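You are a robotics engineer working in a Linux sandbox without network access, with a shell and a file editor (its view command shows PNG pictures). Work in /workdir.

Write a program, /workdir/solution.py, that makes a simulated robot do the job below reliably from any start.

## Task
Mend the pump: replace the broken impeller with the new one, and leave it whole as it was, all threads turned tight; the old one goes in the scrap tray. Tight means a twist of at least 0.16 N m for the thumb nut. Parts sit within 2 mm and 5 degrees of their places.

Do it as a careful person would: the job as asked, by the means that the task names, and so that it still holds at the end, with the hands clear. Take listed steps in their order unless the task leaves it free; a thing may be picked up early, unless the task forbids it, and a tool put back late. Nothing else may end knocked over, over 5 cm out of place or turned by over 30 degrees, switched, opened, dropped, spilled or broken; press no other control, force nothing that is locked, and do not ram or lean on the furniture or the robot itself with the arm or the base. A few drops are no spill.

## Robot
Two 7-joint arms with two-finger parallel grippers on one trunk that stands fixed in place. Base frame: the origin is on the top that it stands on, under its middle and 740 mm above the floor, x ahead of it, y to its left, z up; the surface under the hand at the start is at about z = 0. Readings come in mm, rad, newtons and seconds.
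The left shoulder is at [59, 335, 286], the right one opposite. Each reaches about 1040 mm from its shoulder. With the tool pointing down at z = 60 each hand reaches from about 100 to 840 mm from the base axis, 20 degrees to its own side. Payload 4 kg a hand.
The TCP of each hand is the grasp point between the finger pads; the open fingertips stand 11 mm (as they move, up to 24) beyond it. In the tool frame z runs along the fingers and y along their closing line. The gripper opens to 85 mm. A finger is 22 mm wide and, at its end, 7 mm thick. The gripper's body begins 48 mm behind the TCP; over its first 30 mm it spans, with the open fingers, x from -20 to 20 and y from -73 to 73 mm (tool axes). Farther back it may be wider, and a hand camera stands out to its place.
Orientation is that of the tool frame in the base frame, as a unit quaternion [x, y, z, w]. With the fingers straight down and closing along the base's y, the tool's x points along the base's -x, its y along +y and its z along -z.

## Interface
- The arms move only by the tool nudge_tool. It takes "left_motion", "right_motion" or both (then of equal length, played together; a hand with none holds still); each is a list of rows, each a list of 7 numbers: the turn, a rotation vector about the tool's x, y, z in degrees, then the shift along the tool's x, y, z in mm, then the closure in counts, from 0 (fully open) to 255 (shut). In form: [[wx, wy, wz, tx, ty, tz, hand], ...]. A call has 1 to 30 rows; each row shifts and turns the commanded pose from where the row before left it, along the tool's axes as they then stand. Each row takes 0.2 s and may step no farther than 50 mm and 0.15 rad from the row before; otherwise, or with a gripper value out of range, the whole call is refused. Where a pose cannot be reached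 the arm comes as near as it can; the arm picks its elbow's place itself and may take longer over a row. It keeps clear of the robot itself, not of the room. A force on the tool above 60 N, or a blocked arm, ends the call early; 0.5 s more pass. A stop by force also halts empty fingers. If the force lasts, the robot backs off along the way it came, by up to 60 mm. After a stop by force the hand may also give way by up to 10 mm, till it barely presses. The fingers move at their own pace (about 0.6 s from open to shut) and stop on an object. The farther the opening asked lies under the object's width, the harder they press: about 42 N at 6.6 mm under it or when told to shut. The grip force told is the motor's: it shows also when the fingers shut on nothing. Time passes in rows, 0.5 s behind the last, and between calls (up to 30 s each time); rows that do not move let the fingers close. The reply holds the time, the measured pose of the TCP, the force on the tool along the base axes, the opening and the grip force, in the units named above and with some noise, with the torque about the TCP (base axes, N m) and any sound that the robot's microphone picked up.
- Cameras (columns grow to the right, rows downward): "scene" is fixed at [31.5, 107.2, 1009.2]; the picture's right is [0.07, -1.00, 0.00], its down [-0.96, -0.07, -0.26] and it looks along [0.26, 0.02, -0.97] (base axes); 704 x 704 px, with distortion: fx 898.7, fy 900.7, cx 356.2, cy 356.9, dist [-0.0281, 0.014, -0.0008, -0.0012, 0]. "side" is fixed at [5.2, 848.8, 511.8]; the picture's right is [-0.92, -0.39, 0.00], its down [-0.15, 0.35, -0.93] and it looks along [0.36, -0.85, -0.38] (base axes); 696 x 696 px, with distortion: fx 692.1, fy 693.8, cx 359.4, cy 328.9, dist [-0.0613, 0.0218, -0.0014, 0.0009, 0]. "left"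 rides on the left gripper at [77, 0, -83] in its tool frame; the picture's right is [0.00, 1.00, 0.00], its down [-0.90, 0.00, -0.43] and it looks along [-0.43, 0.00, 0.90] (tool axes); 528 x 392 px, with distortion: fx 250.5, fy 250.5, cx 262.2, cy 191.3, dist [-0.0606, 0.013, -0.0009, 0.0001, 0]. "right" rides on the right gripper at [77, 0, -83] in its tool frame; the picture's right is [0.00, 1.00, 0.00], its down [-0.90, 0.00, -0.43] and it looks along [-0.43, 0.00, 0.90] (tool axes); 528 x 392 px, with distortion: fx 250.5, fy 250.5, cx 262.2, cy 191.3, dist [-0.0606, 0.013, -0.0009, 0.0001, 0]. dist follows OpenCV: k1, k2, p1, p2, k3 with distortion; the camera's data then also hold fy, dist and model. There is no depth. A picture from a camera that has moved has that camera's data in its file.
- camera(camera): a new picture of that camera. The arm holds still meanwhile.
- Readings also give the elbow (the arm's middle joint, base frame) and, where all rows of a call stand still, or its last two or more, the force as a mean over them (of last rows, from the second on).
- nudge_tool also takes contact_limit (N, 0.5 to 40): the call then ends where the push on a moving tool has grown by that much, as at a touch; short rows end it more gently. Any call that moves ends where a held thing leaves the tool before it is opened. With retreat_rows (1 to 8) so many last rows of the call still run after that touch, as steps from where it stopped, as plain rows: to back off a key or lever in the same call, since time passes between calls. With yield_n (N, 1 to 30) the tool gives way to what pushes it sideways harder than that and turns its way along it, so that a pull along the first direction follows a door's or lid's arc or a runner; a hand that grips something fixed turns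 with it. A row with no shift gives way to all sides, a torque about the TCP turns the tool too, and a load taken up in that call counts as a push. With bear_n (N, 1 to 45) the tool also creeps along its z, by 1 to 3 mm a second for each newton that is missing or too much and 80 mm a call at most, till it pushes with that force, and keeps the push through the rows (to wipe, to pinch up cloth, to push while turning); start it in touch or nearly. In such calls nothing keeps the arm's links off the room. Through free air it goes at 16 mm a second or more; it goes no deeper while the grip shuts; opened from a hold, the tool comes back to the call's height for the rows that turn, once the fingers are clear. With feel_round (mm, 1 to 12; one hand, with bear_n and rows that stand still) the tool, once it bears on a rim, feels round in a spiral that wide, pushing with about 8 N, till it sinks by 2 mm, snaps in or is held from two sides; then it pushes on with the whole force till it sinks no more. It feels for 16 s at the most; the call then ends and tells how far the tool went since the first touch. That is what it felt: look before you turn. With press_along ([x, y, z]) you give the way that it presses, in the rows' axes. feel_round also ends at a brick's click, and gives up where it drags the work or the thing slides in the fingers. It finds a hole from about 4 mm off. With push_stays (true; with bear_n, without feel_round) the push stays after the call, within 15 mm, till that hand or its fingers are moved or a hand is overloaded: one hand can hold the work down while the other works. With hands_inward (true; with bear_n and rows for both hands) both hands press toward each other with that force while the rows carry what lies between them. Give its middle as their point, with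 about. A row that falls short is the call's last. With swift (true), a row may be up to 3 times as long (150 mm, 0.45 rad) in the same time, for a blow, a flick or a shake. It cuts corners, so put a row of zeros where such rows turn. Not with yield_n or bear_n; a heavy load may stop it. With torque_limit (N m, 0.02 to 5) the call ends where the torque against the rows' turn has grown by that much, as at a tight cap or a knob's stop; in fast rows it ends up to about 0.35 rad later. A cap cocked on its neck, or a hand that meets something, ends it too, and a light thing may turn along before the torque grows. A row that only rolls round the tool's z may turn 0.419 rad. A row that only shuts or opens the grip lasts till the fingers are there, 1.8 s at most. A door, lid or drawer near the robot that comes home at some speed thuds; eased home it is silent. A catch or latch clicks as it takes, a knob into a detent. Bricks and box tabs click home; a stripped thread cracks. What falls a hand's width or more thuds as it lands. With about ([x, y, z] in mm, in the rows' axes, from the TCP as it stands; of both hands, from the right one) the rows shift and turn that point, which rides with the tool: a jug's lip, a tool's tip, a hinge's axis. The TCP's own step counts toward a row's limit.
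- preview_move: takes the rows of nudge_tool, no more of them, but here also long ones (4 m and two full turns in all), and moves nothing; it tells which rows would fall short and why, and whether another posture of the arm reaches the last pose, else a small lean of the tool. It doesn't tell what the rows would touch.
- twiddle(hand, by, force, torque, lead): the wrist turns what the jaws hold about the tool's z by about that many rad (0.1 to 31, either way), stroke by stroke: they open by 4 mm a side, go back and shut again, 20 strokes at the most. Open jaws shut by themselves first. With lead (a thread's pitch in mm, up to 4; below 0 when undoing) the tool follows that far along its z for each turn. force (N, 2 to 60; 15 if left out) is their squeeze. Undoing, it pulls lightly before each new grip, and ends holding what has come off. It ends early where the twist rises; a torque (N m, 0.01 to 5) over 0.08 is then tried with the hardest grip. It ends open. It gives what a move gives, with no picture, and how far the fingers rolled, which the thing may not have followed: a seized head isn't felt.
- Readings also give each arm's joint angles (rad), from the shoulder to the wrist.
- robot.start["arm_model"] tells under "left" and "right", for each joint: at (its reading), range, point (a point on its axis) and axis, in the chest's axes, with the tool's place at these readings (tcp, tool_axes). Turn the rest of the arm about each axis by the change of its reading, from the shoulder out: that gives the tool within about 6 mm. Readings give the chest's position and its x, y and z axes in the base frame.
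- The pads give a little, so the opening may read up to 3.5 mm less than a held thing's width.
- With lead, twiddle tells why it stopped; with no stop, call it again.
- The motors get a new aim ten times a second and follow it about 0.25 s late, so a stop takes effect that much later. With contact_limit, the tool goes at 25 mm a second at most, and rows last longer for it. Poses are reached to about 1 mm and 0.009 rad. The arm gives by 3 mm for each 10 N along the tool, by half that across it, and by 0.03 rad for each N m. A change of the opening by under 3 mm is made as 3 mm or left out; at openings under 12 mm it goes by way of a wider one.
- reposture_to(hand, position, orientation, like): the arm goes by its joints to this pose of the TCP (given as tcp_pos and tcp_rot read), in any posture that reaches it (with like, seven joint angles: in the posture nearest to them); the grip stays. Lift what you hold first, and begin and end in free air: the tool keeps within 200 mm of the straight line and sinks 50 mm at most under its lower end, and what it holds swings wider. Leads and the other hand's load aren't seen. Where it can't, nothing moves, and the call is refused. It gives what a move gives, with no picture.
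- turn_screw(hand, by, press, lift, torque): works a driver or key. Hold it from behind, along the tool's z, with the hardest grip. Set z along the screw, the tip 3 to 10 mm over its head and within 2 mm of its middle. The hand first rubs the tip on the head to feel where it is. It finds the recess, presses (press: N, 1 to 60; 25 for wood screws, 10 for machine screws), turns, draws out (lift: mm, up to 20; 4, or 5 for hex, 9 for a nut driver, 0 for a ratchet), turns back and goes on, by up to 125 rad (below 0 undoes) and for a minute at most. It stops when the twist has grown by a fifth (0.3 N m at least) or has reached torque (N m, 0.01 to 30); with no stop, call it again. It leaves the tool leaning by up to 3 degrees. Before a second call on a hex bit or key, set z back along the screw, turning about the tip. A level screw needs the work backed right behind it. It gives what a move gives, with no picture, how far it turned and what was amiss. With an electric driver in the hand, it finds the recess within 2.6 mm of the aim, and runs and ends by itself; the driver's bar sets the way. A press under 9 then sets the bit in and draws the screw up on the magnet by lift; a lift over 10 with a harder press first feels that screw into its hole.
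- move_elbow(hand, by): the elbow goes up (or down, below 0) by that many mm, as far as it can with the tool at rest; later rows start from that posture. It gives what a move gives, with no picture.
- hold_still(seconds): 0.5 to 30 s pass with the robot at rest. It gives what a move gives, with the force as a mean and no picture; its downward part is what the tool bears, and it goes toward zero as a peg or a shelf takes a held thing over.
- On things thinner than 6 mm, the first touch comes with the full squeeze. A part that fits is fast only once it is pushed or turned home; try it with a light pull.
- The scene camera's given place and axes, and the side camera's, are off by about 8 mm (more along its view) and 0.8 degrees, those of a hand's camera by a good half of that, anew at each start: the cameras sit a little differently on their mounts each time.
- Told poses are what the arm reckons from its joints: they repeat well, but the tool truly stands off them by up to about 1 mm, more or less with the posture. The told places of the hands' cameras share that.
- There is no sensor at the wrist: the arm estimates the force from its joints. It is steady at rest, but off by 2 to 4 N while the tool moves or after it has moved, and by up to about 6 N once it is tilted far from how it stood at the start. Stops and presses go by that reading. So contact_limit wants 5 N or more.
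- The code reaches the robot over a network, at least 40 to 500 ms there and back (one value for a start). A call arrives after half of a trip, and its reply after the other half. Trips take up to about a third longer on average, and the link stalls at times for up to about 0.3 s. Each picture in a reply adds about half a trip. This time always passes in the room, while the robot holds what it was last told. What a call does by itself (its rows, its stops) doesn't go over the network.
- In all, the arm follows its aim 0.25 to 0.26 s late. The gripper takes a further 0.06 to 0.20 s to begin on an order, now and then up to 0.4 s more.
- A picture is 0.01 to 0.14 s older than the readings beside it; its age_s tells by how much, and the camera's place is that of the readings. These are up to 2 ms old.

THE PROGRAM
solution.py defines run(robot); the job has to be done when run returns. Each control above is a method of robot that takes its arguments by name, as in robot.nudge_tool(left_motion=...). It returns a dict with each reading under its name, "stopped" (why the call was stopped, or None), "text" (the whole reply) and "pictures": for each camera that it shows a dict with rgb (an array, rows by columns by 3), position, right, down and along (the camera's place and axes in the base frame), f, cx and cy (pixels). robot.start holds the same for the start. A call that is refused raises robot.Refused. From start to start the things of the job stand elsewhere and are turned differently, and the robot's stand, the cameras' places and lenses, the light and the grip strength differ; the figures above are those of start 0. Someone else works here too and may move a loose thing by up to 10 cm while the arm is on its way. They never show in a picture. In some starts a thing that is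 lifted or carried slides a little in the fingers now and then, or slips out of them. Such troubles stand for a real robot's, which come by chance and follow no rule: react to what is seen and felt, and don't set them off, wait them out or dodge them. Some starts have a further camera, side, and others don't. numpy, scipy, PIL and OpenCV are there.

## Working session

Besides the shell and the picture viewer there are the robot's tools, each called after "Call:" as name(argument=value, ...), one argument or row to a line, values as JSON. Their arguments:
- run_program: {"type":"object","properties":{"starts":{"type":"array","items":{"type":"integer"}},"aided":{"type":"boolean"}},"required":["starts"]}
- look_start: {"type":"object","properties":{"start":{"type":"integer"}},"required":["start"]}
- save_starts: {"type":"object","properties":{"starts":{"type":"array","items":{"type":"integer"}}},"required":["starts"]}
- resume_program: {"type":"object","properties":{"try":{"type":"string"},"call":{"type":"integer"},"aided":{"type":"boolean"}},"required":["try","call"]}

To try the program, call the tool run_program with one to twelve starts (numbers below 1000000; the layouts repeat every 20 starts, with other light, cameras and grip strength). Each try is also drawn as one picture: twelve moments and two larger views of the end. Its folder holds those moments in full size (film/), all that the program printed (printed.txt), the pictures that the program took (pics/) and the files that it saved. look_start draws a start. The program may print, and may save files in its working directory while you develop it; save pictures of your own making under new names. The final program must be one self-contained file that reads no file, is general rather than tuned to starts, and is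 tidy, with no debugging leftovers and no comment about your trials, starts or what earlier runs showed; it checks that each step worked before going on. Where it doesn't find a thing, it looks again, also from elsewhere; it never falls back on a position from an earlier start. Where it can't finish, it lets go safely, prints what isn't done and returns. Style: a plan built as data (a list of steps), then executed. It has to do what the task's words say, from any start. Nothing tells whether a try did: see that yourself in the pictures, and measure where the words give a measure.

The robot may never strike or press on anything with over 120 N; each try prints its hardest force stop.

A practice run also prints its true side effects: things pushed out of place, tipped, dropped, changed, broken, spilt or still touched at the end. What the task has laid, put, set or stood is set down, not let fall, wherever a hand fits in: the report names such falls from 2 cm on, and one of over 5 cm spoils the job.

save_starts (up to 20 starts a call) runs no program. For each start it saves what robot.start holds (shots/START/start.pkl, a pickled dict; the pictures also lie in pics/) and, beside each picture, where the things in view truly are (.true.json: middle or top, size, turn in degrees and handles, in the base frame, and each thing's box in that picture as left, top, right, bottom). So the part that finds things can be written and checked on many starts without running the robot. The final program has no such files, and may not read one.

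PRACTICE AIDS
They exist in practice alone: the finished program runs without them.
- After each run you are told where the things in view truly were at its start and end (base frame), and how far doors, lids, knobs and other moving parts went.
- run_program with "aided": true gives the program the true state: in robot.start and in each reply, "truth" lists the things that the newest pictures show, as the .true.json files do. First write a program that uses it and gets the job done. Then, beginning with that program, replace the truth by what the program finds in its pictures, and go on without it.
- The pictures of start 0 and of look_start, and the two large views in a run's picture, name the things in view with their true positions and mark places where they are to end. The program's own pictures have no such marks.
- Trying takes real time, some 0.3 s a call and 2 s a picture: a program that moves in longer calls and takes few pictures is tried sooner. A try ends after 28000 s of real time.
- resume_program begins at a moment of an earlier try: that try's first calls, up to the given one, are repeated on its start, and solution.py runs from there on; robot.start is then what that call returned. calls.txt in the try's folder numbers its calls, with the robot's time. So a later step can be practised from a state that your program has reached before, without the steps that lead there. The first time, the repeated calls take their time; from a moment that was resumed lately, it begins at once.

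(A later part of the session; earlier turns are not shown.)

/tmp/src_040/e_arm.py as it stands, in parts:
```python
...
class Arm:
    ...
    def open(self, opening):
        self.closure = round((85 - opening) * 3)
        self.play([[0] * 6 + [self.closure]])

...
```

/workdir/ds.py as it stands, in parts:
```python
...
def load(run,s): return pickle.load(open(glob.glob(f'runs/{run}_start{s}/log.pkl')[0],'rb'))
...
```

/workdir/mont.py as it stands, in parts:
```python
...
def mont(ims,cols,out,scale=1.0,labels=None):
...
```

Call:
run_program(
  starts=[200,201,202,203,204,205,206,207,208,209,210,211],
)

```text
start 200: the program ran to its end; ended at 1997 s after 846 calls; force stops 0; side effects: none; picture: runs/040_start200/film.png
truly, at the start (base frame, mm): pump motor middle [275.0, 33.0, 61.0], turned -75.0 degrees; new impeller middle [408.0, -134.0, 8.0], turned -175.0 degrees; pump housing middle [279.0, 17.0, 97.0], turned -75.0 degrees; clamp ring middle [272.0, 44.0, 116.0], turned -75.0 degrees; lock cap middle [275.0, 33.0, 94.0], turned -75.0 degrees; thumb nut middle [324.0, 20.0, 123.0], turned -75.0 degrees; thumb nut middle [262.0, 83.0, 123.0], turned -75.0 degrees; thumb nut middle [239.0, -3.0, 123.0], turned -75.0 degrees; broken impeller middle [275.0, 33.0, 79.0], turned -75.0 degrees; scrap tray top [285.0, 196.0, 4.0], turned -89.0 degrees; pump leaflet middle [589.0, 240.0, 133.0], turned -90.0 degrees; prize wheel leaflet middle [675.0, -87.0, 133.0], turned 0.0 degrees; crown middle [415.0, 290.0, 9.0], turned -90.0 degrees; wheel stand middle [531.0, -310.0, 50.0], turned 0.0 degrees; large tier middle [400.0, 410.0, 13.0], turned -90.0 degrees; small tier middle [310.0, 295.0, 12.0], turned -90.0 degrees
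truly, at the end (base frame, mm): pump motor middle [275.0, 33.0, 61.0], turned -75.0 degrees; new impeller middle [275.0, 34.0, 79.0], turned 165.0 degrees; pump housing middle [279.0, 18.0, 96.0], turned -75.0 degrees; clamp ring middle [272.0, 45.0, 116.0], turned -75.0 degrees; lock cap middle [275.0, 33.0, 94.0], turned -75.0 degrees; thumb nut middle [324.0, 20.0, 123.0], turned 74.0 degrees; thumb nut middle [262.0, 82.0, 123.0], turned 110.0 degrees; thumb nut middle [239.0, -3.0, 123.0], turned 100.0 degrees; broken impeller middle [285.0, 197.0, 12.0], turned -105.0 degrees; scrap tray top [285.0, 196.0, 4.0], turned -89.0 degrees; scrap tray middle [285.0, 196.0, 11.0], turned -89.0 degrees; medium tier middle [253.0, 420.0, 13.0], turned -90.0 degrees; wheel disc middle [290.0, -295.0, 16.0], turned 14.0 degrees; switch knob middle [220.0, 315.0, 9.0], turned -20.0 degrees; large tier middle [400.0, 410.0, 13.0], turned -90.0 degrees; fountain base middle [338.0, 590.0, 40.0], turned -90.0 degrees
Could not put on the clamp ring: the fingers are empty
The pump is mended.

start 201: the program ran to its end; ended at 1945 s after 825 calls; force stops 0; side effects: none; picture: runs/040_start201/film.png
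truly, at the start (base frame, mm): pump motor middle [321.0, -49.0, 61.0], turned -98.0 degrees; new impeller middle [123.0, -39.0, 8.0], turned 101.0 degrees; coin trap middle [320.0, -49.0, 86.0], turned -98.0 degrees; pump housing middle [318.0, -65.0, 97.0], turned -98.0 degrees; clamp ring middle [322.0, -38.0, 116.0], turned -98.0 degrees; lock cap middle [321.0, -49.0, 94.0], turned -98.0 degrees; thumb nut middle [361.0, -81.0, 123.0], turned -98.0 degrees; thumb nut middle [328.0, 1.0, 123.0], turned -98.0 degrees; thumb nut middle [273.0, -68.0, 123.0], turned -98.0 degrees; broken impeller middle [320.0, -49.0, 79.0], turned -98.0 degrees; scrap tray top [112.0, 148.0, 4.0], turned -101.0 degrees; wheel disc middle [290.0, -295.0, 16.0], turned 14.0 degrees; wheel stand middle [531.0, -310.0, 50.0], turned 0.0 degrees; pointer post middle [450.0, -430.0, 30.0], turned 0.0 degrees; pump leaflet middle [589.0, 240.0, 133.0], turned -90.0 degrees; prize wheel leaflet middle [675.0, -87.0, 133.0], turned 0.0 degrees
truly, at the end (base frame, mm): pump motor middle [321.0, -48.0, 61.0], turned -99.0 degrees; new impeller middle [321.0, -49.0, 79.0], turned 141.0 degrees; coin trap middle [321.0, -49.0, 86.0], turned -99.0 degrees; pump housing middle [319.0, -64.0, 96.0], turned -100.0 degrees; clamp ring middle [324.0, -37.0, 116.0], turned -99.0 degrees; lock cap middle [321.0, -48.0, 94.0], turned -84.0 degrees; thumb nut middle [361.0, -80.0, 123.0], turned 30.0 degrees; thumb nut middle [330.0, 2.0, 123.0], turned 66.0 degrees; thumb nut middle [274.0, -66.0, 123.0], turned 71.0 degrees; broken impeller middle [111.0, 149.0, 12.0], turned -60.0 degrees; scrap tray top [112.0, 149.0, 4.0], turned -101.0 degrees; scrap tray middle [112.0, 149.0, 11.0], turned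 -101.0 degrees; medium tier middle [253.0, 420.0, 13.0], turned -90.0 degrees; wheel disc middle [290.0, -295.0, 16.0], turned 14.0 degrees; large tier middle [400.0, 410.0, 13.0], turned -90.0 degrees; fountain base middle [338.0, 590.0, 40.0], turned -90.0 degrees
The pump is mended.

start 202: the program ran to its end; ended at 2792 s after 1161 calls; force stops 0; side effects: none; picture: runs/040_start202/film.png
truly, at the start (base frame, mm): pump motor middle [330.0, 22.0, 61.0], turned -101.0 degrees; new impeller middle [136.0, -58.0, 8.0], turned 5.0 degrees; coin trap middle [330.0, 22.0, 86.0], turned -101.0 degrees; pump housing middle [327.0, 6.0, 97.0], turned -101.0 degrees; clamp ring middle [332.0, 34.0, 116.0], turned -101.0 degrees; lock cap middle [330.0, 22.0, 94.0], turned -101.0 degrees; thumb nut middle [369.0, -11.0, 123.0], turned -101.0 degrees; thumb nut middle [340.0, 73.0, 123.0], turned -101.0 degrees; thumb nut middle [282.0, 6.0, 123.0], turned -101.0 degrees; broken impeller middle [330.0, 22.0, 79.0], turned -101.0 degrees; scrap tray top [155.0, 62.0, 4.0], turned 11.0 degrees; pump leaflet middle [589.0, 240.0, 133.0], turned -90.0 degrees; crown middle [415.0, 290.0, 9.0], turned -90.0 degrees; small tier middle [310.0, 295.0, 12.0], turned -90.0 degrees; large tier middle [400.0, 410.0, 13.0], turned -90.0 degrees; switch knob middle [220.0, 315.0, 9.0], turned -20.0 degrees
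truly, at the end (base frame, mm): pump motor middle [330.0, 23.0, 61.0], turned -101.0 degrees; new impeller middle [136.0, -58.0, 8.0], turned 5.0 degrees; coin trap middle [250.0, -110.0, 20.0], turned -71.0 degrees; pump housing middle [229.0, 198.0, 31.0], turned -131.0 degrees; clamp ring middle [367.0, -150.0, 8.0], turned -131.0 degrees; lock cap middle [378.0, 191.0, 7.0], turned -101.0 degrees; thumb nut middle [379.0, 140.0, 11.0], turned -40.0 degrees; thumb nut middle [320.0, 160.0, 11.0], turned 43.0 degrees; thumb nut middle [239.0, 120.0, 11.0], turned 74.0 degrees; broken impeller middle [454.0, 83.0, 23.0], turned -15.0 degrees; scrap tray top [426.0, 87.0, 24.0], turned 117.0 degrees; medium tier middle [253.0, 420.0, 13.0], turned -90.0 degrees; large tier middle [400.0, 410.0, 13.0], turned -90.0 degrees; fountain base middle [338.0, 590.0, 40.0], turned -90.0 degrees; switch knob middle [220.0, 315.0, 9.0], turned -20.0 degrees; small tier middle [310.0, 295.0, 12.0], turned -90.0 degrees
Could not put the broken impeller in the scrap tray: the broken impeller is not to be seen
Could not put things right: the broken impeller is not to be seen
Could not put things right: the broken impeller is not to be seen
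Could not put things right: the broken impeller is not to be seen
Could not put the broken impeller in the scrap tray: the arm falls short
Could not put things right: the broken impeller is not to be seen
Could not put things right: the broken impeller is not to be seen
Could not put things right: the broken impeller is not to be seen
Could not put the broken impeller in the scrap tray: the arm falls short
Could not put things right: the broken impeller is not to be seen
Could not put things right: the broken impeller is not to be seen
Could not put things right: the broken impeller is not to be seen
Could not put the broken impeller in the scrap tray: the broken impeller is not to be seen
Could not put things right: the broken impeller is not to be seen
Could not put things right: the broken impeller is not to be seen
Could not put things right: the broken impeller is not to be seen
Not done: put the broken impeller in the scrap tray; put on the new impeller; put on the lock cap; put on the coin trap; put on the housing; put on the clamp ring; screw on thumb nut 3; screw on thumb nut 2; screw on thumb nut 1; tighten thumb nut 1; tighten thumb nut 2; tighten thumb nut 3; tighten thumb nut 1 once more; tighten thumb nut 2 once more; tighten thumb nut 3 once more; see that thumb nut 1 sits in its place; see that thumb nut 2 sits in its place; see that thumb nut 3 sits in its place; see that the broken impeller is in the tray; take the hand away

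start 203: the program ran to its end; ended at 2011 s after 986 calls; force stops 0; side effects: none; picture: runs/040_start203/film.png
truly, at the start (base frame, mm): pump motor middle [274.0, -107.0, 61.0], turned -84.0 degrees; new impeller middle [425.0, -210.0, 8.0], turned 3.0 degrees; coin trap middle [274.0, -107.0, 86.0], turned -84.0 degrees; pump housing middle [276.0, -123.0, 97.0], turned -84.0 degrees; clamp ring middle [273.0, -95.0, 116.0], turned -84.0 degrees; lock cap middle [274.0, -107.0, 94.0], turned -84.0 degrees; thumb nut middle [321.0, -127.0, 123.0], turned -84.0 degrees; thumb nut middle [269.0, -56.0, 123.0], turned -84.0 degrees; thumb nut middle [233.0, -136.0, 123.0], turned -84.0 degrees; broken impeller middle [274.0, -107.0, 79.0], turned -84.0 degrees; scrap tray top [227.0, 66.0, 4.0], turned -83.0 degrees; pump leaflet middle [589.0, 140.0, 133.0], turned -90.0 degrees; prize wheel leaflet middle [675.0, -186.0, 133.0], turned 0.0 degrees; wheel disc middle [290.0, -395.0, 16.0], turned 14.0 degrees; crown middle [415.0, 190.0, 9.0], turned -90.0 degrees; wheel stand middle [531.0, -410.0, 50.0], turned 0.0 degrees
truly, at the end (base frame, mm): pump motor middle [276.0, -107.0, 61.0], turned -84.0 degrees; new impeller middle [276.0, -107.0, 79.0], turned -85.0 degrees; coin trap middle [275.0, -107.0, 86.0], turned -85.0 degrees; pump housing middle [278.0, -123.0, 96.0], turned -85.0 degrees; clamp ring middle [275.0, -95.0, 116.0], turned -85.0 degrees; lock cap middle [276.0, -107.0, 94.0], turned -85.0 degrees; thumb nut middle [322.0, -128.0, 123.0], turned 63.0 degrees; thumb nut middle [271.0, -56.0, 123.0], turned 71.0 degrees; thumb nut middle [234.0, -137.0, 123.0], turned 83.0 degrees; broken impeller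 middle [227.0, 67.0, 12.0], turned -105.0 degrees; scrap tray top [227.0, 66.0, 4.0], turned -83.0 degrees; scrap tray middle [227.0, 66.0, 11.0], turned -83.0 degrees; small tier middle [310.0, 195.0, 12.0], turned -90.0 degrees; fountain base middle [337.0, 490.0, 40.0], turned -90.0 degrees; switch knob middle [220.0, 215.0, 9.0], turned -20.0 degrees; crown middle [415.0, 190.0, 9.0], turned -90.0 degrees
Could not put on the new impeller: the fingers do not go round the new impeller
Could not put things right: the arm falls short
Could not put things right: the arm falls short
Could not put things right: the arm falls short
Could not put on the housing: the arm falls short
The pump is mended.

start 204: the program ran to its end; ended at 1656 s after 811 calls; force stops 0; side effects: none; picture: runs/040_start204/film.png
truly, at the start (base frame, mm): pump motor middle [202.0, -82.0, 61.0], turned -121.0 degrees; new impeller middle [361.0, -227.0, 8.0], turned -19.0 degrees; pump housing middle [193.0, -96.0, 97.0], turned -121.0 degrees; clamp ring middle [208.0, -72.0, 116.0], turned -121.0 degrees; lock cap middle [202.0, -82.0, 94.0], turned -121.0 degrees; thumb nut middle [226.0, -127.0, 123.0], turned -121.0 degrees; thumb nut middle [228.0, -39.0, 123.0], turned -121.0 degrees; thumb nut middle [151.0, -81.0, 123.0], turned -121.0 degrees; broken impeller middle [202.0, -82.0, 79.0], turned -121.0 degrees; scrap tray top [191.0, 122.0, 4.0], turned -85.0 degrees; pointer post middle [450.0, -530.0, 30.0], turned 0.0 degrees; wheel stand middle [531.0, -410.0, 50.0], turned 0.0 degrees; wheel disc middle [290.0, -395.0, 16.0], turned 14.0 degrees; pointer middle [325.0, -530.0, 5.0], turned 6.0 degrees; pointer nut middle [580.0, -530.0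, 10.0], turned 0.0 degrees; pump leaflet middle [589.0, 140.0, 133.0], turned -90.0 degrees
truly, at the end (base frame, mm): pump motor middle [202.0, -81.0, 61.0], turned -121.0 degrees; new impeller middle [203.0, -81.0, 79.0], turned -1.0 degrees; coin trap middle [202.0, -82.0, 86.0], turned -121.0 degrees; pump housing middle [194.0, -94.0, 96.0], turned -121.0 degrees; clamp ring middle [208.0, -71.0, 116.0], turned -121.0 degrees; lock cap middle [202.0, -81.0, 94.0], turned -137.0 degrees; thumb nut middle [227.0, -126.0, 123.0], turned 22.0 degrees; thumb nut middle [229.0, -38.0, 123.0], turned 74.0 degrees; thumb nut middle [151.0, -80.0, 123.0], turned 52.0 degrees; broken impeller middle [190.0, 122.0, 12.0], turned -91.0 degrees; scrap tray top [191.0, 122.0, 4.0], turned -85.0 degrees; scrap tray middle [191.0, 122.0, 11.0], turned -85.0 degrees; small tier middle [310.0, 195.0, 12.0], turned -90.0 degrees; fountain base middle [338.0, 490.0, 40.0], turned -90.0 degrees; auger middle [230.0, 640.0, 79.0], turned -70.0 degrees; switch knob middle [220.0, 215.0, 9.0], turned -20.0 degrees
The pump is mended.

start 205: the program ran to its end; ended at 1774 s after 809 calls; force stops 0; side effects: none; picture: runs/040_start205/film.png
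truly, at the start (base frame, mm): pump motor middle [205.0, -52.0, 61.0], turned -125.0 degrees; new impeller middle [364.0, 153.0, 8.0], turned 129.0 degrees; pump housing middle [195.0, -66.0, 97.0], turned -125.0 degrees; clamp ring middle [211.0, -43.0, 116.0], turned -125.0 degrees; lock cap middle [205.0, -52.0, 94.0], turned -125.0 degrees; thumb nut middle [226.0, -99.0, 123.0], turned -125.0 degrees; thumb nut middle [234.0, -11.0, 123.0], turned -125.0 degrees; thumb nut middle [154.0, -47.0, 123.0], turned -125.0 degrees; broken impeller middle [205.0, -52.0, 79.0], turned -125.0 degrees; scrap tray top [242.0, 147.0, 4.0], turned -17.0 degrees; pump leaflet middle [589.0, 240.0, 133.0], turned -90.0 degrees; wheel stand middle [531.0, -310.0, 50.0], turned 0.0 degrees; pointer post middle [450.0, -430.0, 30.0], turned 0.0 degrees; crown middle [415.0, 290.0, 9.0], turned -90.0 degrees; wheel disc middle [290.0, -295.0, 16.0], turned 14.0 degrees; pointer nut middle [580.0, -430.0, 10.0], turned 0.0 degrees
truly, at the end (base frame, mm): pump motor middle [206.0, -53.0, 61.0], turned -125.0 degrees; new impeller middle [205.0, -53.0, 79.0], turned 114.0 degrees; pump housing middle [197.0, -66.0, 96.0], turned -125.0 degrees; clamp ring middle [212.0, -43.0, 116.0], turned -125.0 degrees; lock cap middle [206.0, -53.0, 94.0], turned -125.0 degrees; thumb nut middle [227.0, -99.0, 123.0], turned 29.0 degrees; thumb nut middle [235.0, -11.0, 123.0], turned 35.0 degrees; thumb nut middle [155.0, -49.0, 123.0], turned 56.0 degrees; broken impeller middle [243.0, 147.0, 12.0], turned -105.0 degrees; scrap tray top [242.0, 148.0, 4.0], turned -17.0 degrees; scrap tray middle [242.0, 148.0, 11.0], turned -17.0 degrees; medium tier middle [253.0, 420.0, 13.0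], turned -90.0 degrees; wheel disc middle [290.0, -295.0, 16.0], turned 14.0 degrees; fountain base middle [338.0, 590.0, 40.0], turned -90.0 degrees; large tier middle [400.0, 410.0, 13.0], turned -90.0 degrees; switch knob middle [220.0, 315.0, 9.0], turned -20.0 degrees
The pump is mended.

start 206: the program ran to its end; ended at 1842 s after 862 calls; force stops 0; side effects: none; picture: runs/040_start206/film.png
truly, at the start (base frame, mm): pump motor middle [171.0, -6.0, 61.0], turned -120.0 degrees; new impeller middle [312.0, -222.0, 8.0], turned 69.0 degrees; pump housing middle [162.0, -20.0, 97.0], turned -120.0 degrees; clamp ring middle [176.0, 4.0, 116.0], turned -120.0 degrees; lock cap middle [171.0, -6.0, 94.0], turned -120.0 degrees; thumb nut middle [196.0, -50.0, 123.0], turned -120.0 degrees; thumb nut middle [196.0, 38.0, 123.0], turned -120.0 degrees; thumb nut middle [120.0, -6.0, 123.0], turned -120.0 degrees; broken impeller middle [171.0, -6.0, 79.0], turned -120.0 degrees; scrap tray top [351.0, 55.0, 4.0], turned 81.0 degrees; pump leaflet middle [589.0, 140.0, 133.0], turned -90.0 degrees; crown middle [415.0, 190.0, 9.0], turned -90.0 degrees; large tier middle [400.0, 310.0, 13.0], turned -90.0 degrees; small tier middle [310.0, 195.0, 12.0], turned -90.0 degrees; prize wheel leaflet middle [675.0, -187.0, 133.0], turned 0.0 degrees; scrap tray middle [351.0, 55.0, 11.0], turned 81.0 degrees
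truly, at the end (base frame, mm): pump motor middle [170.0, -5.0, 61.0], turned -120.0 degrees; new impeller middle [170.0, -5.0, 79.0], turned 120.0 degrees; pump housing middle [162.0, -19.0, 96.0], turned -120.0 degrees; clamp ring middle [175.0, 6.0, 116.0], turned -120.0 degrees; lock cap middle [170.0, -5.0, 94.0], turned -120.0 degrees; thumb nut middle [196.0, -49.0, 123.0], turned 38.0 degrees; thumb nut middle [195.0, 40.0, 123.0], turned 43.0 degrees; thumb nut middle [119.0, -5.0, 123.0], turned 49.0 degrees; broken impeller middle [352.0, 55.0, 12.0], turned -121.0 degrees; scrap tray top [351.0, 55.0, 4.0], turned 81.0 degrees; scrap tray middle [351.0, 55.0, 11.0], turned 81.0 degrees; small tier middle [310.0, 195.0, 12.0], turned -90.0 degrees; fountain base middle [338.0, 490.0, 40.0], turned -90.0 degrees; switch knob middle [220.0, 215.0, 9.0], turned -20.0 degrees; crown middle [415.0, 190.0, 9.0], turned -90.0 degrees; medium tier middle [253.0, 320.0, 13.0], turned -90.0 degrees
Could not put on the housing: the arm falls short
The pump is mended.

start 207: the program ran to its end; ended at 1716 s after 825 calls; force stops 0; side effects: none; picture: runs/040_start207/film.png
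truly, at the start (base frame, mm): pump motor middle [187.0, -55.0, 61.0], turned -85.0 degrees; new impeller middle [264.0, -204.0, 8.0], turned 101.0 degrees; pump housing middle [189.0, -72.0, 97.0], turned -85.0 degrees; clamp ring middle [186.0, -44.0, 116.0], turned -85.0 degrees; lock cap middle [187.0, -55.0, 94.0], turned -85.0 degrees; thumb nut middle [234.0, -77.0, 123.0], turned -85.0 degrees; thumb nut middle [183.0, -5.0, 123.0], turned -85.0 degrees; thumb nut middle [146.0, -85.0, 123.0], turned -85.0 degrees; broken impeller middle [187.0, -55.0, 79.0], turned -85.0 degrees; scrap tray top [345.0, 28.0, 4.0], turned -90.0 degrees; pump leaflet middle [589.0, 140.0, 133.0], turned -90.0 degrees; pointer post middle [450.0, -530.0, 30.0], turned 0.0 degrees; wheel stand middle [531.0, -410.0, 50.0], turned 0.0 degrees; pointer nut middle [580.0, -530.0, 10.0], turned 0.0 degrees; prize wedge middle [700.0, -475.0, 6.0], turned -92.0 degrees; prize wedge middle [700.0, -375.0, 6.0], turned -87.0 degrees
truly, at the end (base frame, mm): pump motor middle [189.0, -54.0, 61.0], turned -85.0 degrees; new impeller middle [190.0, -54.0, 79.0], turned 95.0 degrees; pump housing middle [191.0, -70.0, 96.0], turned -85.0 degrees; clamp ring middle [189.0, -42.0, 116.0], turned -85.0 degrees; lock cap middle [189.0, -54.0, 94.0], turned -100.0 degrees; thumb nut middle [236.0, -76.0, 123.0], turned 82.0 degrees; thumb nut middle [185.0, -3.0, 123.0], turned 82.0 degrees; thumb nut middle [148.0, -83.0, 123.0], turned 78.0 degrees; broken impeller middle [344.0, 29.0, 12.0], turned -120.0 degrees; scrap tray top [345.0, 28.0, 4.0], turned -90.0 degrees; scrap tray middle [345.0, 28.0, 11.0], turned -90.0 degrees; small tier middle [310.0, 195.0, 12.0], turned -90.0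 degrees; fountain base middle [338.0, 490.0, 40.0], turned -90.0 degrees; switch knob middle [220.0, 215.0, 9.0], turned -20.0 degrees; crown middle [415.0, 190.0, 9.0], turned -90.0 degrees; medium tier middle [253.0, 320.0, 13.0], turned -90.0 degrees
The pump is mended.

start 208: the program ran to its end; ended at 1844 s after 885 calls; force stops 0; side effects: none; picture: runs/040_start208/film.png
truly, at the start (base frame, mm): pump motor middle [227.0, -105.0, 61.0], turned -99.0 degrees; new impeller middle [385.0, -158.0, 8.0], turned -17.0 degrees; coin trap middle [227.0, -105.0, 86.0], turned -99.0 degrees; pump housing middle [224.0, -122.0, 97.0], turned -99.0 degrees; clamp ring middle [228.0, -94.0, 116.0], turned -99.0 degrees; lock cap middle [227.0, -105.0, 94.0], turned -99.0 degrees; thumb nut middle [266.0, -137.0, 123.0], turned -99.0 degrees; thumb nut middle [235.0, -55.0, 123.0], turned -99.0 degrees; thumb nut middle [179.0, -124.0, 123.0], turned -99.0 degrees; broken impeller middle [227.0, -105.0, 79.0], turned -99.0 degrees; scrap tray top [268.0, 78.0, 4.0], turned -96.0 degrees; pump leaflet middle [589.0, 140.0, 133.0], turned -90.0 degrees; prize wheel leaflet middle [675.0, -186.0, 133.0], turned 0.0 degrees; wheel disc middle [290.0, -395.0, 16.0], turned 14.0 degrees; crown middle [415.0, 190.0, 9.0], turned -90.0 degrees; wheel stand middle [531.0, -410.0, 50.0], turned 0.0 degrees
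truly, at the end (base frame, mm): pump motor middle [227.0, -104.0, 61.0], turned -99.0 degrees; new impeller middle [227.0, -105.0, 79.0], turned -40.0 degrees; pump housing middle [224.0, -121.0, 96.0], turned -100.0 degrees; clamp ring middle [228.0, -94.0, 116.0], turned -99.0 degrees; lock cap middle [227.0, -104.0, 94.0], turned -98.0 degrees; thumb nut middle [266.0, -136.0, 123.0], turned 47.0 degrees; thumb nut middle [235.0, -54.0, 123.0], turned -43.0 degrees; thumb nut middle [179.0, -122.0, 123.0], turned 85.0 degrees; broken impeller middle [268.0, 80.0, 12.0], turned -105.0 degrees; scrap tray top [268.0, 78.0, 4.0], turned -96.0 degrees; scrap tray middle [268.0, 78.0, 11.0], turned -96.0 degrees; small tier middle [310.0, 195.0, 12.0], turned -90.0 degrees; fountain base middle [337.0, 490.0, 40.0], turned -90.0 degrees; auger middle [230.0, 640.0, 79.0], turned -70.0 degrees; switch knob middle [220.0, 215.0, 9.0], turned -20.0 degrees; crown middle [415.0, 190.0, 9.0], turned -90.0 degrees
Could not unscrew thumb nut 2: the fingers are empty
The pump is mended.

start 209: the program ran to its end; ended at 1891 s after 817 calls; force stops 0; side effects: none; picture: runs/040_start209/film.png
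truly, at the start (base frame, mm): pump motor middle [245.0, 5.0, 61.0], turned -93.0 degrees; new impeller middle [281.0, -181.0, 8.0], turned -164.0 degrees; coin trap middle [245.0, 5.0, 86.0], turned -93.0 degrees; pump housing middle [244.0, -11.0, 97.0], turned -93.0 degrees; clamp ring middle [246.0, 17.0, 116.0], turned -93.0 degrees; lock cap middle [245.0, 5.0, 94.0], turned -93.0 degrees; thumb nut middle [287.0, -23.0, 123.0], turned -93.0 degrees; thumb nut middle [248.0, 56.0, 123.0], turned -93.0 degrees; thumb nut middle [199.0, -18.0, 123.0], turned -93.0 degrees; broken impeller middle [245.0, 5.0, 79.0], turned -93.0 degrees; scrap tray top [182.0, 157.0, 4.0], turned -96.0 degrees; pump leaflet middle [589.0, 190.0, 133.0], turned -90.0 degrees; small tier middle [310.0, 245.0, 12.0], turned -90.0 degrees; crown middle [415.0, 240.0, 9.0], turned -90.0 degrees; scrap tray middle [182.0, 157.0, 11.0], turned -96.0 degrees; switch knob middle [220.0, 265.0, 9.0], turned -20.0 degrees
truly, at the end (base frame, mm): pump motor middle [243.0, 6.0, 61.0], turned -92.0 degrees; new impeller middle [243.0, 6.0, 79.0], turned -151.0 degrees; coin trap middle [243.0, 6.0, 86.0], turned -94.0 degrees; pump housing middle [242.0, -11.0, 96.0], turned -93.0 degrees; clamp ring middle [243.0, 17.0, 116.0], turned -93.0 degrees; lock cap middle [243.0, 6.0, 94.0], turned -113.0 degrees; thumb nut middle [286.0, -21.0, 123.0], turned 59.0 degrees; thumb nut middle [245.0, 57.0, 123.0], turned 73.0 degrees; thumb nut middle [198.0, -17.0, 123.0], turned 80.0 degrees; broken impeller middle [182.0, 158.0, 12.0], turned -91.0 degrees; scrap tray top [182.0, 157.0, 4.0], turned -96.0 degrees; scrap tray middle [182.0, 157.0, 11.0], turned -96.0 degrees; fountain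 base middle [338.0, 540.0, 40.0], turned -90.0 degrees; medium tier middle [253.0, 370.0, 13.0], turned -90.0 degrees; small tier middle [310.0, 245.0, 12.0], turned -90.0 degrees; large tier middle [400.0, 360.0, 13.0], turned -90.0 degrees
The pump is mended.

start 210: the program ran to its end; ended at 1915 s after 866 calls; force stops 0; side effects: none; picture: runs/040_start210/film.png
truly, at the start (base frame, mm): pump motor middle [282.0, -60.0, 61.0], turned -78.0 degrees; new impeller middle [142.0, -153.0, 8.0], turned 59.0 degrees; coin trap middle [282.0, -60.0, 86.0], turned -78.0 degrees; pump housing middle [285.0, -76.0, 97.0], turned -78.0 degrees; clamp ring middle [279.0, -49.0, 116.0], turned -78.0 degrees; lock cap middle [282.0, -60.0, 94.0], turned -78.0 degrees; thumb nut middle [330.0, -76.0, 123.0], turned -78.0 degrees; thumb nut middle [271.0, -10.0, 123.0], turned -78.0 degrees; thumb nut middle [244.0, -94.0, 123.0], turned -78.0 degrees; broken impeller middle [282.0, -60.0, 79.0], turned -78.0 degrees; scrap tray top [255.0, 100.0, 4.0], turned -90.0 degrees; pump leaflet middle [589.0, 140.0, 133.0], turned -90.0 degrees; prize wheel leaflet middle [675.0, -187.0, 133.0], turned 0.0 degrees; crown middle [415.0, 190.0, 9.0], turned -90.0 degrees; scrap tray middle [255.0, 100.0, 11.0], turned -90.0 degrees; small tier middle [310.0, 195.0, 12.0], turned -90.0 degrees
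truly, at the end (base frame, mm): pump motor middle [282.0, -61.0, 61.0], turned -77.0 degrees; new impeller middle [282.0, -61.0, 79.0], turned 43.0 degrees; coin trap middle [283.0, -62.0, 86.0], turned -76.0 degrees; pump housing middle [287.0, -77.0, 96.0], turned -76.0 degrees; clamp ring middle [280.0, -50.0, 116.0], turned -77.0 degrees; lock cap middle [282.0, -61.0, 94.0], turned -77.0 degrees; thumb nut middle [331.0, -76.0, 123.0], turned 63.0 degrees; thumb nut middle [271.0, -12.0, 123.0], turned 130.0 degrees; thumb nut middle [245.0, -96.0, 123.0], turned 90.0 degrees; broken impeller middle [255.0, 100.0, 12.0], turned -105.0 degrees; scrap tray top [255.0, 100.0, 4.0], turned -90.0 degrees; scrap tray middle [255.0, 100.0, 11.0], turned -90.0 degrees; small tier middle [310.0, 195.0, 12.0], turned -90.0 degrees; fountain base middle [338.0, 490.0, 40.0], turned -90.0 degrees; switch knob middle [220.0, 215.0, 9.0], turned -20.0 degrees; crown middle [415.0, 190.0, 9.0], turned -90.0 degrees
Could not take off the housing: stopped in row 1 (right hand): the held thing left the tool; the commanded pose is now the measured one
Could not put things right: stopped in row 3 (right hand): the held thing left the tool; the commanded pose is now the measured one
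Could not take off the housing: the arm falls short
Could not put things right: stopped in row 3 (right hand): the held thing left the tool; the commanded pose is now the measured one
Could not take off the housing: stopped in row 1 (right hand): the held thing left the tool; the commanded pose is now the measured one
The pump is mended.

start 211: the program ran to its end; ended at 2157 s after 1320 calls; force stops 0; side effects: none; picture: runs/040_start211/film.png
truly, at the start (base frame, mm): pump motor middle [367.0, -189.0, 61.0], turned -90.0 degrees; new impeller middle [116.0, -210.0, 8.0], turned -139.0 degrees; coin trap middle [367.0, -189.0, 86.0], turned -90.0 degrees; pump housing middle [367.0, -206.0, 97.0], turned -90.0 degrees; clamp ring middle [367.0, -178.0, 116.0], turned -90.0 degrees; lock cap middle [367.0, -189.0, 94.0], turned -90.0 degrees; thumb nut middle [411.0, -215.0, 123.0], turned -90.0 degrees; thumb nut middle [367.0, -138.0, 123.0], turned -90.0 degrees; thumb nut middle [323.0, -215.0, 123.0], turned -90.0 degrees; broken impeller middle [367.0, -189.0, 79.0], turned -90.0 degrees; scrap tray top [146.0, -77.0, 4.0], turned -138.0 degrees; pointer post middle [450.0, -580.0, 30.0], turned 0.0 degrees; wheel stand middle [531.0, -460.0, 50.0], turned 0.0 degrees; wheel disc middle [290.0, -445.0, 16.0], turned 14.0 degrees; pointer middle [325.0, -580.0, 5.0], turned 6.0 degrees; peg block middle [325.0, -647.0, 11.0], turned 0.0 degrees
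truly, at the end (base frame, mm): pump motor middle [377.0, -189.0, 61.0], turned -90.0 degrees; new impeller middle [376.0, -188.0, 79.0], turned -149.0 degrees; coin trap middle [377.0, -188.0, 86.0], turned -90.0 degrees; pump housing middle [377.0, -204.0, 96.0], turned -90.0 degrees; clamp ring middle [377.0, -177.0, 116.0], turned -90.0 degrees; lock cap middle [377.0, -189.0, 94.0], turned -90.0 degrees; thumb nut middle [421.0, -214.0, 123.0], turned 51.0 degrees; thumb nut middle [376.0, -138.0, 123.0], turned 81.0 degrees; thumb nut middle [332.0, -214.0, 123.0], turned 94.0 degrees; broken impeller middle [145.0, -77.0, 12.0], turned -15.0 degrees; scrap tray top [146.0, -77.0, 4.0], turned -138.0 degrees; scrap tray middle [146.0, -77.0, 11.0], turned -138.0 degrees; small tier middle [310.0, 145.0, 12.0], turned -90.0 degrees; switch knob middle [220.0, 165.0, 9.0], turned -20.0 degrees; auger middle [230.0, 590.0, 79.0], turned -70.0 degrees; crown middle [415.0, 140.0, 9.0], turned -90.0 degrees
The pump is mended.
```

```bash
cd /workdir; ls runs/040_start202 runs/040_start202/film; ls runs/040_start202/pics | grep -c png; ls runs/040_start202/pics | grep png | sed -n '55,85p' | tr '\n' ' '; cat mont.py; grep -n -v "nudge_tool" runs/040_start202/calls.txt | sed -n '50,85p' | tr '\n' ';'; cat runs/040_start202/pics/060_right.json | head -c 900
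```

```text
runs/040_start202:
calls.txt
film
film.png
pics
printed.txt
solution.py

runs/040_start202/film:
00_0s.png
01_52s.png
02_128s.png
03_222s.png
04_446s.png
05_692s.png
06_959s.png
07_1188s.png
08_1643s.png
09_2035s.png
10_2648s.png
11_2792s.png
436
1089_right.png 108_right.png 1091_right.png 1093_right.png 1095_right.png 1097_right.png 1099_right.png 1101_right.png 1106_right.png 1108_right.png 110_right.png 1110_right.png 1112_right.png 1114_right.png 1116_right.png 1118_right.png 1120_right.png 1122_right.png 1126_right.png 1128_right.png 112_right.png 1130_right.png 1132_right.png 1134_right.png 1136_right.png 1138_right.png 1140_right.png 1143_right.png 1145_right.png 1147_right.png 1149_right.png import sys,cv2,numpy as np
def mont(ims,cols,out,scale=1.0,labels=None):
    ims=[cv2.imread(i) if isinstance(i,str) else i for i in ims]
    ims=[cv2.resize(i,None,fx=scale,fy=scale,interpolation=cv2.INTER_AREA if scale<1 else cv2.INTER_CUBIC) for i in ims]
    h=max(i.shape[0] for i in ims); w=max(i.shape[1] for i in ims)
    rows=(len(ims)+cols-1)//cols
    M=np.zeros((rows*h,cols*w,3),np.uint8)
    for k,i in enumerate(ims):
        i=i.copy()
        if labels: cv2.putText(i,str(labels[k]),(4,16),cv2.FONT_HERSHEY_SIMPLEX,0.55,(0,255,255),2)
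        M[k//cols*h:k//cols*h+i.shape[0],k%cols*w:k%cols*w+i.shape[1]]=i
    cv2.imwrite(out,M)
if __name__=='__main__':
    out=sys.argv[1]; cols=int(sys.argv[2]); sc=float(sys.argv[3]); f=sys.argv[4:]
    mont(f,cols,out,sc,[x.split('/')[-1][:-4] for x in f])
299:299 702.9 s camera;301:301 707.1 s camera;305:305 714.0 s camera;309:309 718.5 s camera;313:313 724.4 s camera;316:316 728.3 s camera;320:320 734.8 s camera;322:322 736.6 s camera;324:324 741.0 s camera;328:328 748.5 s camera;332:332 752.7 s camera;336:336 758.8 s camera;339:339 762.5 s camera;345:345 769.8 s camera;347:347 772.9 s camera;349:349 776.4 s camera;351:351 779.8 s camera;355:355 786.8 s camera;359:359 791.5 s camera;361:361 794.9 s camera;363:363 799.7 s camera;365:365 804.4 s camera;367:367 808.3 s camera;369:369 812.2 s camera;371:371 816.1 s camera;373:373 820.1 s camera;375:375 824.0 s camera;378:378 831.5 s reposture_to;380:380 835.5 s camera;382:382 840.3 s camera;384:384 843.4 s camera;386:386 847.5 s camera;388:388 851.7 s camera;390:390 858.2 s camera;392:392 861.5 s camera;394:394 865.6 s camera;cat: runs/040_start202/pics/060_right.json: No such file or directory
```

View /workdir/runs/040_start202/film.png

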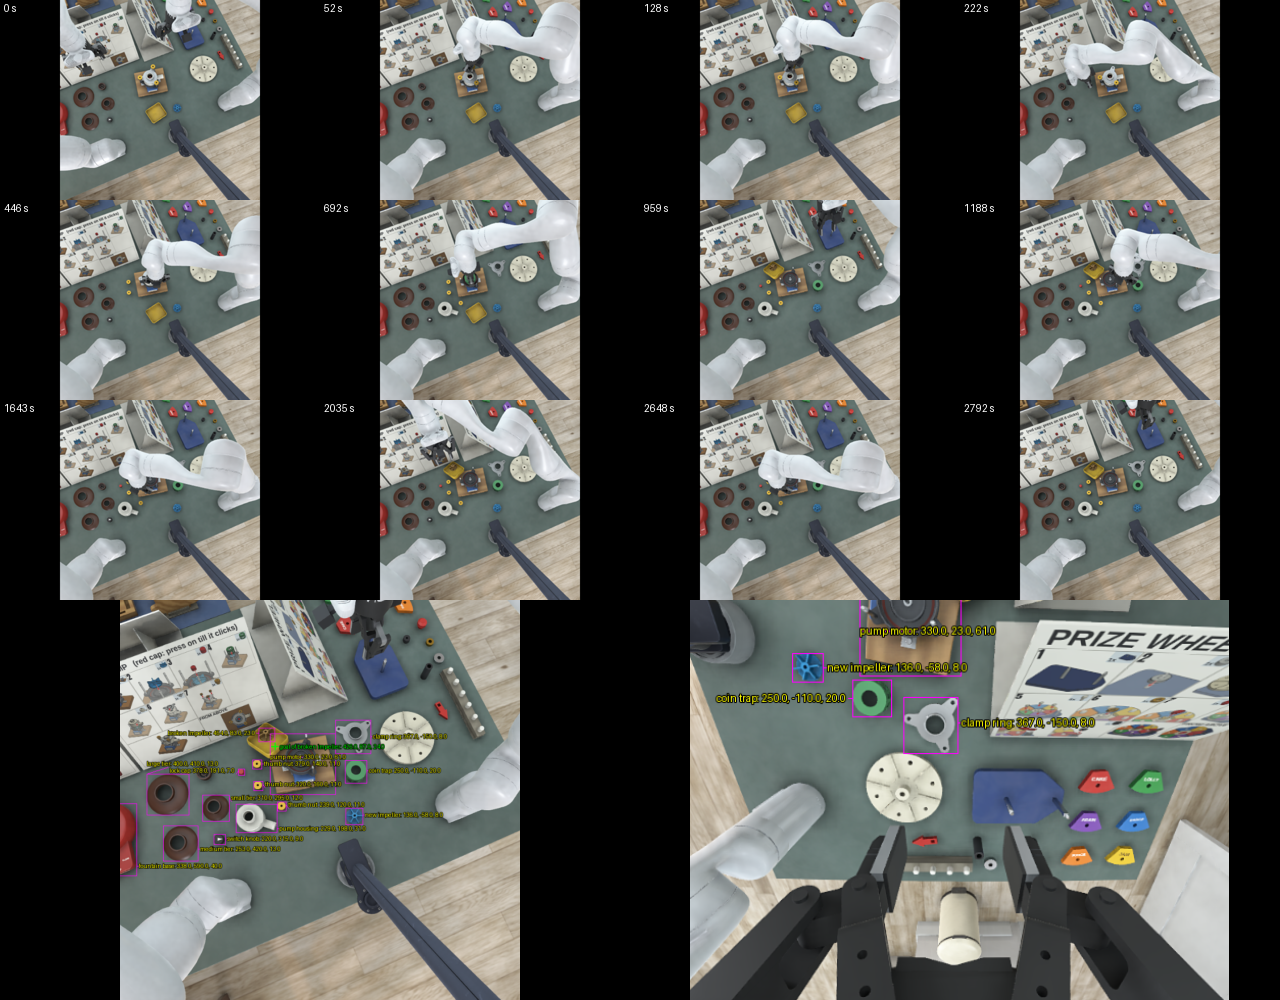

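```bash
cd /workdir; P=runs/040_start202/pics; python mont.py v/a.png 4 0.75 $P/345_right.png $P/347_right.png $P/349_right.png $P/351_right.png $P/355_right.png $P/359_right.png $P/361_right.png $P/363_right.png $P/365_right.png $P/367_right.png $P/369_right.png $P/371_right.png; sed -n '345,380p' runs/040_start202/calls.txt | tr '\n' ';'; for n in 349 351 355 359 361 363 365 367 369 371; do python -c "
import json;d=json.load(open('$P/${n}_right.json'));print($n,d['position'])"; done
```

```text
345 769.8 s camera;346 772.7 s nudge_tool;347 772.9 s camera;348 776.2 s nudge_tool;349 776.4 s camera;350 779.6 s nudge_tool;351 779.8 s camera;352 782.8 s nudge_tool;353 785.4 s nudge_tool;354 786.6 s nudge_tool;355 786.8 s camera;356 788.5 s nudge_tool;357 789.8 s nudge_tool;358 791.3 s nudge_tool;359 791.5 s camera;360 794.7 s nudge_tool;361 794.9 s camera;362 799.5 s nudge_tool;363 799.7 s camera;364 804.2 s nudge_tool;365 804.4 s camera;366 808.1 s nudge_tool;367 808.3 s camera;368 812.0 s nudge_tool;369 812.2 s camera;370 816.0 s nudge_tool;371 816.1 s camera;372 819.9 s nudge_tool;373 820.1 s camera;374 823.8 s nudge_tool;375 824.0 s camera;376 825.0 s nudge_tool;377 826.5 s nudge_tool;378 831.5 s reposture_to;379 835.4 s nudge_tool;380 835.5 s camera;349 [225.7, -38.5, 189.6]
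361 [326.9, 98.8, 291.2]
369 [326.4, 99.5, 203.2]
371 [326.5, 99.6, 217.4][ WARN:0@0.027] global loadsave.cpp:275 findDecoder imread_('runs/040_start202/pics/351_right.png'): can't open/read file: check file path/integrity
[ WARN:0@0.027] global loadsave.cpp:275 findDecoder imread_('runs/040_start202/pics/355_right.png'): can't open/read file: check file path/integrity
[ WARN:0@0.027] global loadsave.cpp:275 findDecoder imread_('runs/040_start202/pics/359_right.png'): can't open/read file: check file path/integrity
[ WARN:0@0.033] global loadsave.cpp:275 findDecoder imread_('runs/040_start202/pics/363_right.png'): can't open/read file: check file path/integrity
[ WARN:0@0.033] global loadsave.cpp:275 findDecoder imread_('runs/040_start202/pics/365_right.png'): can't open/read file: check file path/integrity
[ WARN:0@0.033] global loadsave.cpp:275 findDecoder imread_('runs/040_start202/pics/367_right.png'): can't open/read file: check file path/integrity
Traceback (most recent call last):
  File "/workdir/mont.py", line 15, in <module>
    mont(f,cols,out,sc,[x.split('/')[-1][:-4] for x in f])
    ~~~~^^^^^^^^^^^^^^^^^^^^^^^^^^^^^^^^^^^^^^^^^^^^^^^^^^
  File "/workdir/mont.py", line 4, in mont
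    ims=[cv2.resize(i,None,fx=scale,fy=scale,interpolation=cv2.INTER_AREA if scale<1 else cv2.INTER_CUBIC) for i in ims]
         ~~~~~~~~~~^^^^^^^^^^^^^^^^^^^^^^^^^^^^^^^^^^^^^^^^^^^^^^^^^^^^^^^^^^^^^^^^^^^^^^^^^^^^^^^^^^^^^^^
cv2.error: OpenCV(4.12.0) /io/opencv/modules/imgproc/src/resize.cpp:4208: error: (-215:Assertion failed) !ssize.empty() in function 'resize'

Traceback (most recent call last):
  File "<string>", line 2, in <module>
    import json;d=json.load(open('runs/040_start202/pics/351_right.json'));print(351,d['position'])
                            ~~~~^^^^^^^^^^^^^^^^^^^^^^^^^^^^^^^^^^^^^^^^^
FileNotFoundError: [Errno 2] No such file or directory: 'runs/040_start202/pics/351_right.json'
Traceback (most recent call last):
  File "<string>", line 2, in <module>
    import json;d=json.load(open('runs/040_start202/pics/355_right.json'));print(355,d['position'])
                            ~~~~^^^^^^^^^^^^^^^^^^^^^^^^^^^^^^^^^^^^^^^^^
FileNotFoundError: [Errno 2] No such file or directory: 'runs/040_start202/pics/355_right.json'
Traceback (most recent call last):
  File "<string>", line 2, in <module>
    import json;d=json.load(open('runs/040_start202/pics/359_right.json'));print(359,d['position'])
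                            ~~~~^^^^^^^^^^^^^^^^^^^^^^^^^^^^^^^^^^^^^^^^^
FileNotFoundError: [Errno 2] No such file or directory: 'runs/040_start202/pics/359_right.json'
Traceback (most recent call last):
  File "<string>", line 2, in <module>
    import json;d=json.load(open('runs/040_start202/pics/363_right.json'));print(363,d['position'])
                            ~~~~^^^^^^^^^^^^^^^^^^^^^^^^^^^^^^^^^^^^^^^^^
FileNotFoundError: [Errno 2] No such file or directory: 'runs/040_start202/pics/363_right.json'
Traceback (most recent call last):
  File "<string>", line 2, in <module>
    import json;d=json.load(open('runs/040_start202/pics/365_right.json'));print(365,d['position'])
                            ~~~~^^^^^^^^^^^^^^^^^^^^^^^^^^^^^^^^^^^^^^^^^
FileNotFoundError: [Errno 2] No such file or directory: 'runs/040_start202/pics/365_right.json'
Traceback (most recent call last):
  File "<string>", line 2, in <module>
    import json;d=json.load(open('runs/040_start202/pics/367_right.json'));print(367,d['position'])
                            ~~~~^^^^^^^^^^^^^^^^^^^^^^^^^^^^^^^^^^^^^^^^^
FileNotFoundError: [Errno 2] No such file or directory: 'runs/040_start202/pics/367_right.json'
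```

View /workdir/v/a.png

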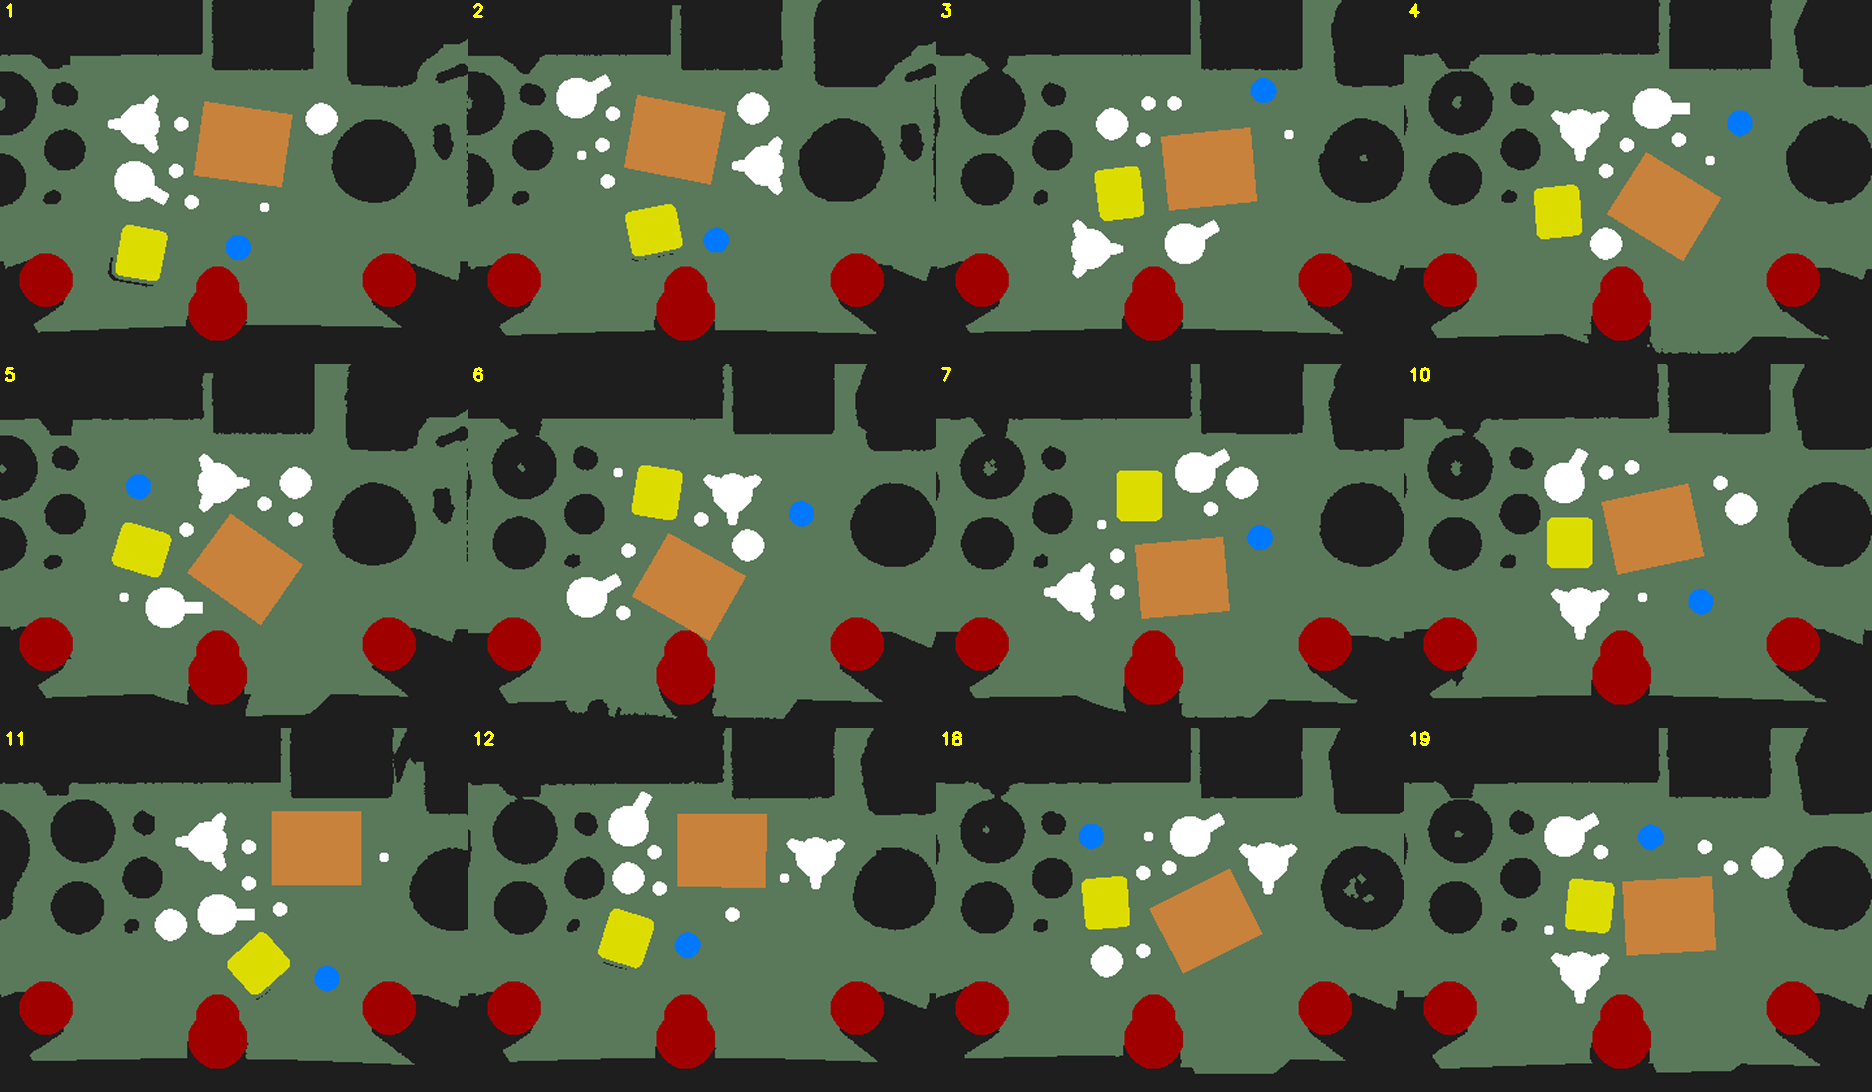

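```bash
cd /workdir; cat > shots.py <<'E'
import sys,glob,json,re,os
from mont import mont
import numpy as np
run,a,b=sys.argv[1],float(sys.argv[2]),float(sys.argv[3]); cols=int(sys.argv[4]) if len(sys.argv)>4 else 4; sc=float(sys.argv[5]) if len(sys.argv)>5 else .7
calls=[l.split() for l in open(f'runs/{run}/calls.txt') if 'camera' in l]
pics=sorted((p for p in glob.glob(f'runs/{run}/pics/*.png') if not os.path.basename(p).startswith('000')),key=lambda p:int(os.path.basename(p).split('_')[0]))
print(len(calls),len(pics))
sel=[(c,p) for c,p in zip(calls,pics) if a<=float(c[1])<=b]
for c,p in sel:
    d=json.load(open(p[:-3]+'json')); R=np.array([d['right'],d['down'],d['along']]).T
    T=R@np.array([[0,1,0],[-.9,0,-.43],[-.43,0,.9]]); tcp=np.array(d['position'])-T@[77,0,-83]
    print(c[0],c[1],os.path.basename(p),tcp.round(),'yaw',round(np.degrees(np.arctan2(-T[0,1],T[1,1]))),'tilt',round(np.degrees(np.arccos(min(1,-T[2,2]/np.linalg.norm(T[:,2]))))))
if os.path.exists('v/a.png'): os.remove('v/a.png')
mont([p for c,p in sel],cols,'v/a.png',sc,[f'#{c[0]} {c[1]}' for c,p in sel])
E
python shots.py 040_start202 769 821 4 0.75
```

```text
432 432
345 769.8 395_right.png [332.  22.  99.] yaw -71 tilt 0
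347 772.9 397_right.png [332.  23. 136.] yaw -71 tilt 0
349 776.4 399_right.png [157.  61. 133.] yaw -90 tilt 0
351 779.8 401_right.png [158.  61.  96.] yaw -90 tilt 0
355 786.8 405_right.png [157.  62.  32.] yaw -90 tilt 0
359 791.5 409_right.png [157.  62.  99.] yaw -90 tilt 0
361 794.9 411_right.png [157.  61. 225.] yaw -90 tilt 0
363 799.7 413_right.png [157.  62. 260.] yaw 30 tilt 0
365 804.4 415_right.png [240. 150. 321.] yaw -90 tilt 20
367 808.3 417_right.png [270. -30. 320.] yaw 0 tilt 20
369 812.2 420_right.png [200. -90. 320.] yaw -90 tilt 20
371 816.1 422_right.png [381. 110. 320.] yaw 0 tilt 20
373 820.1 424_right.png [ 269. -230.  321.] yaw -90 tilt 20
```

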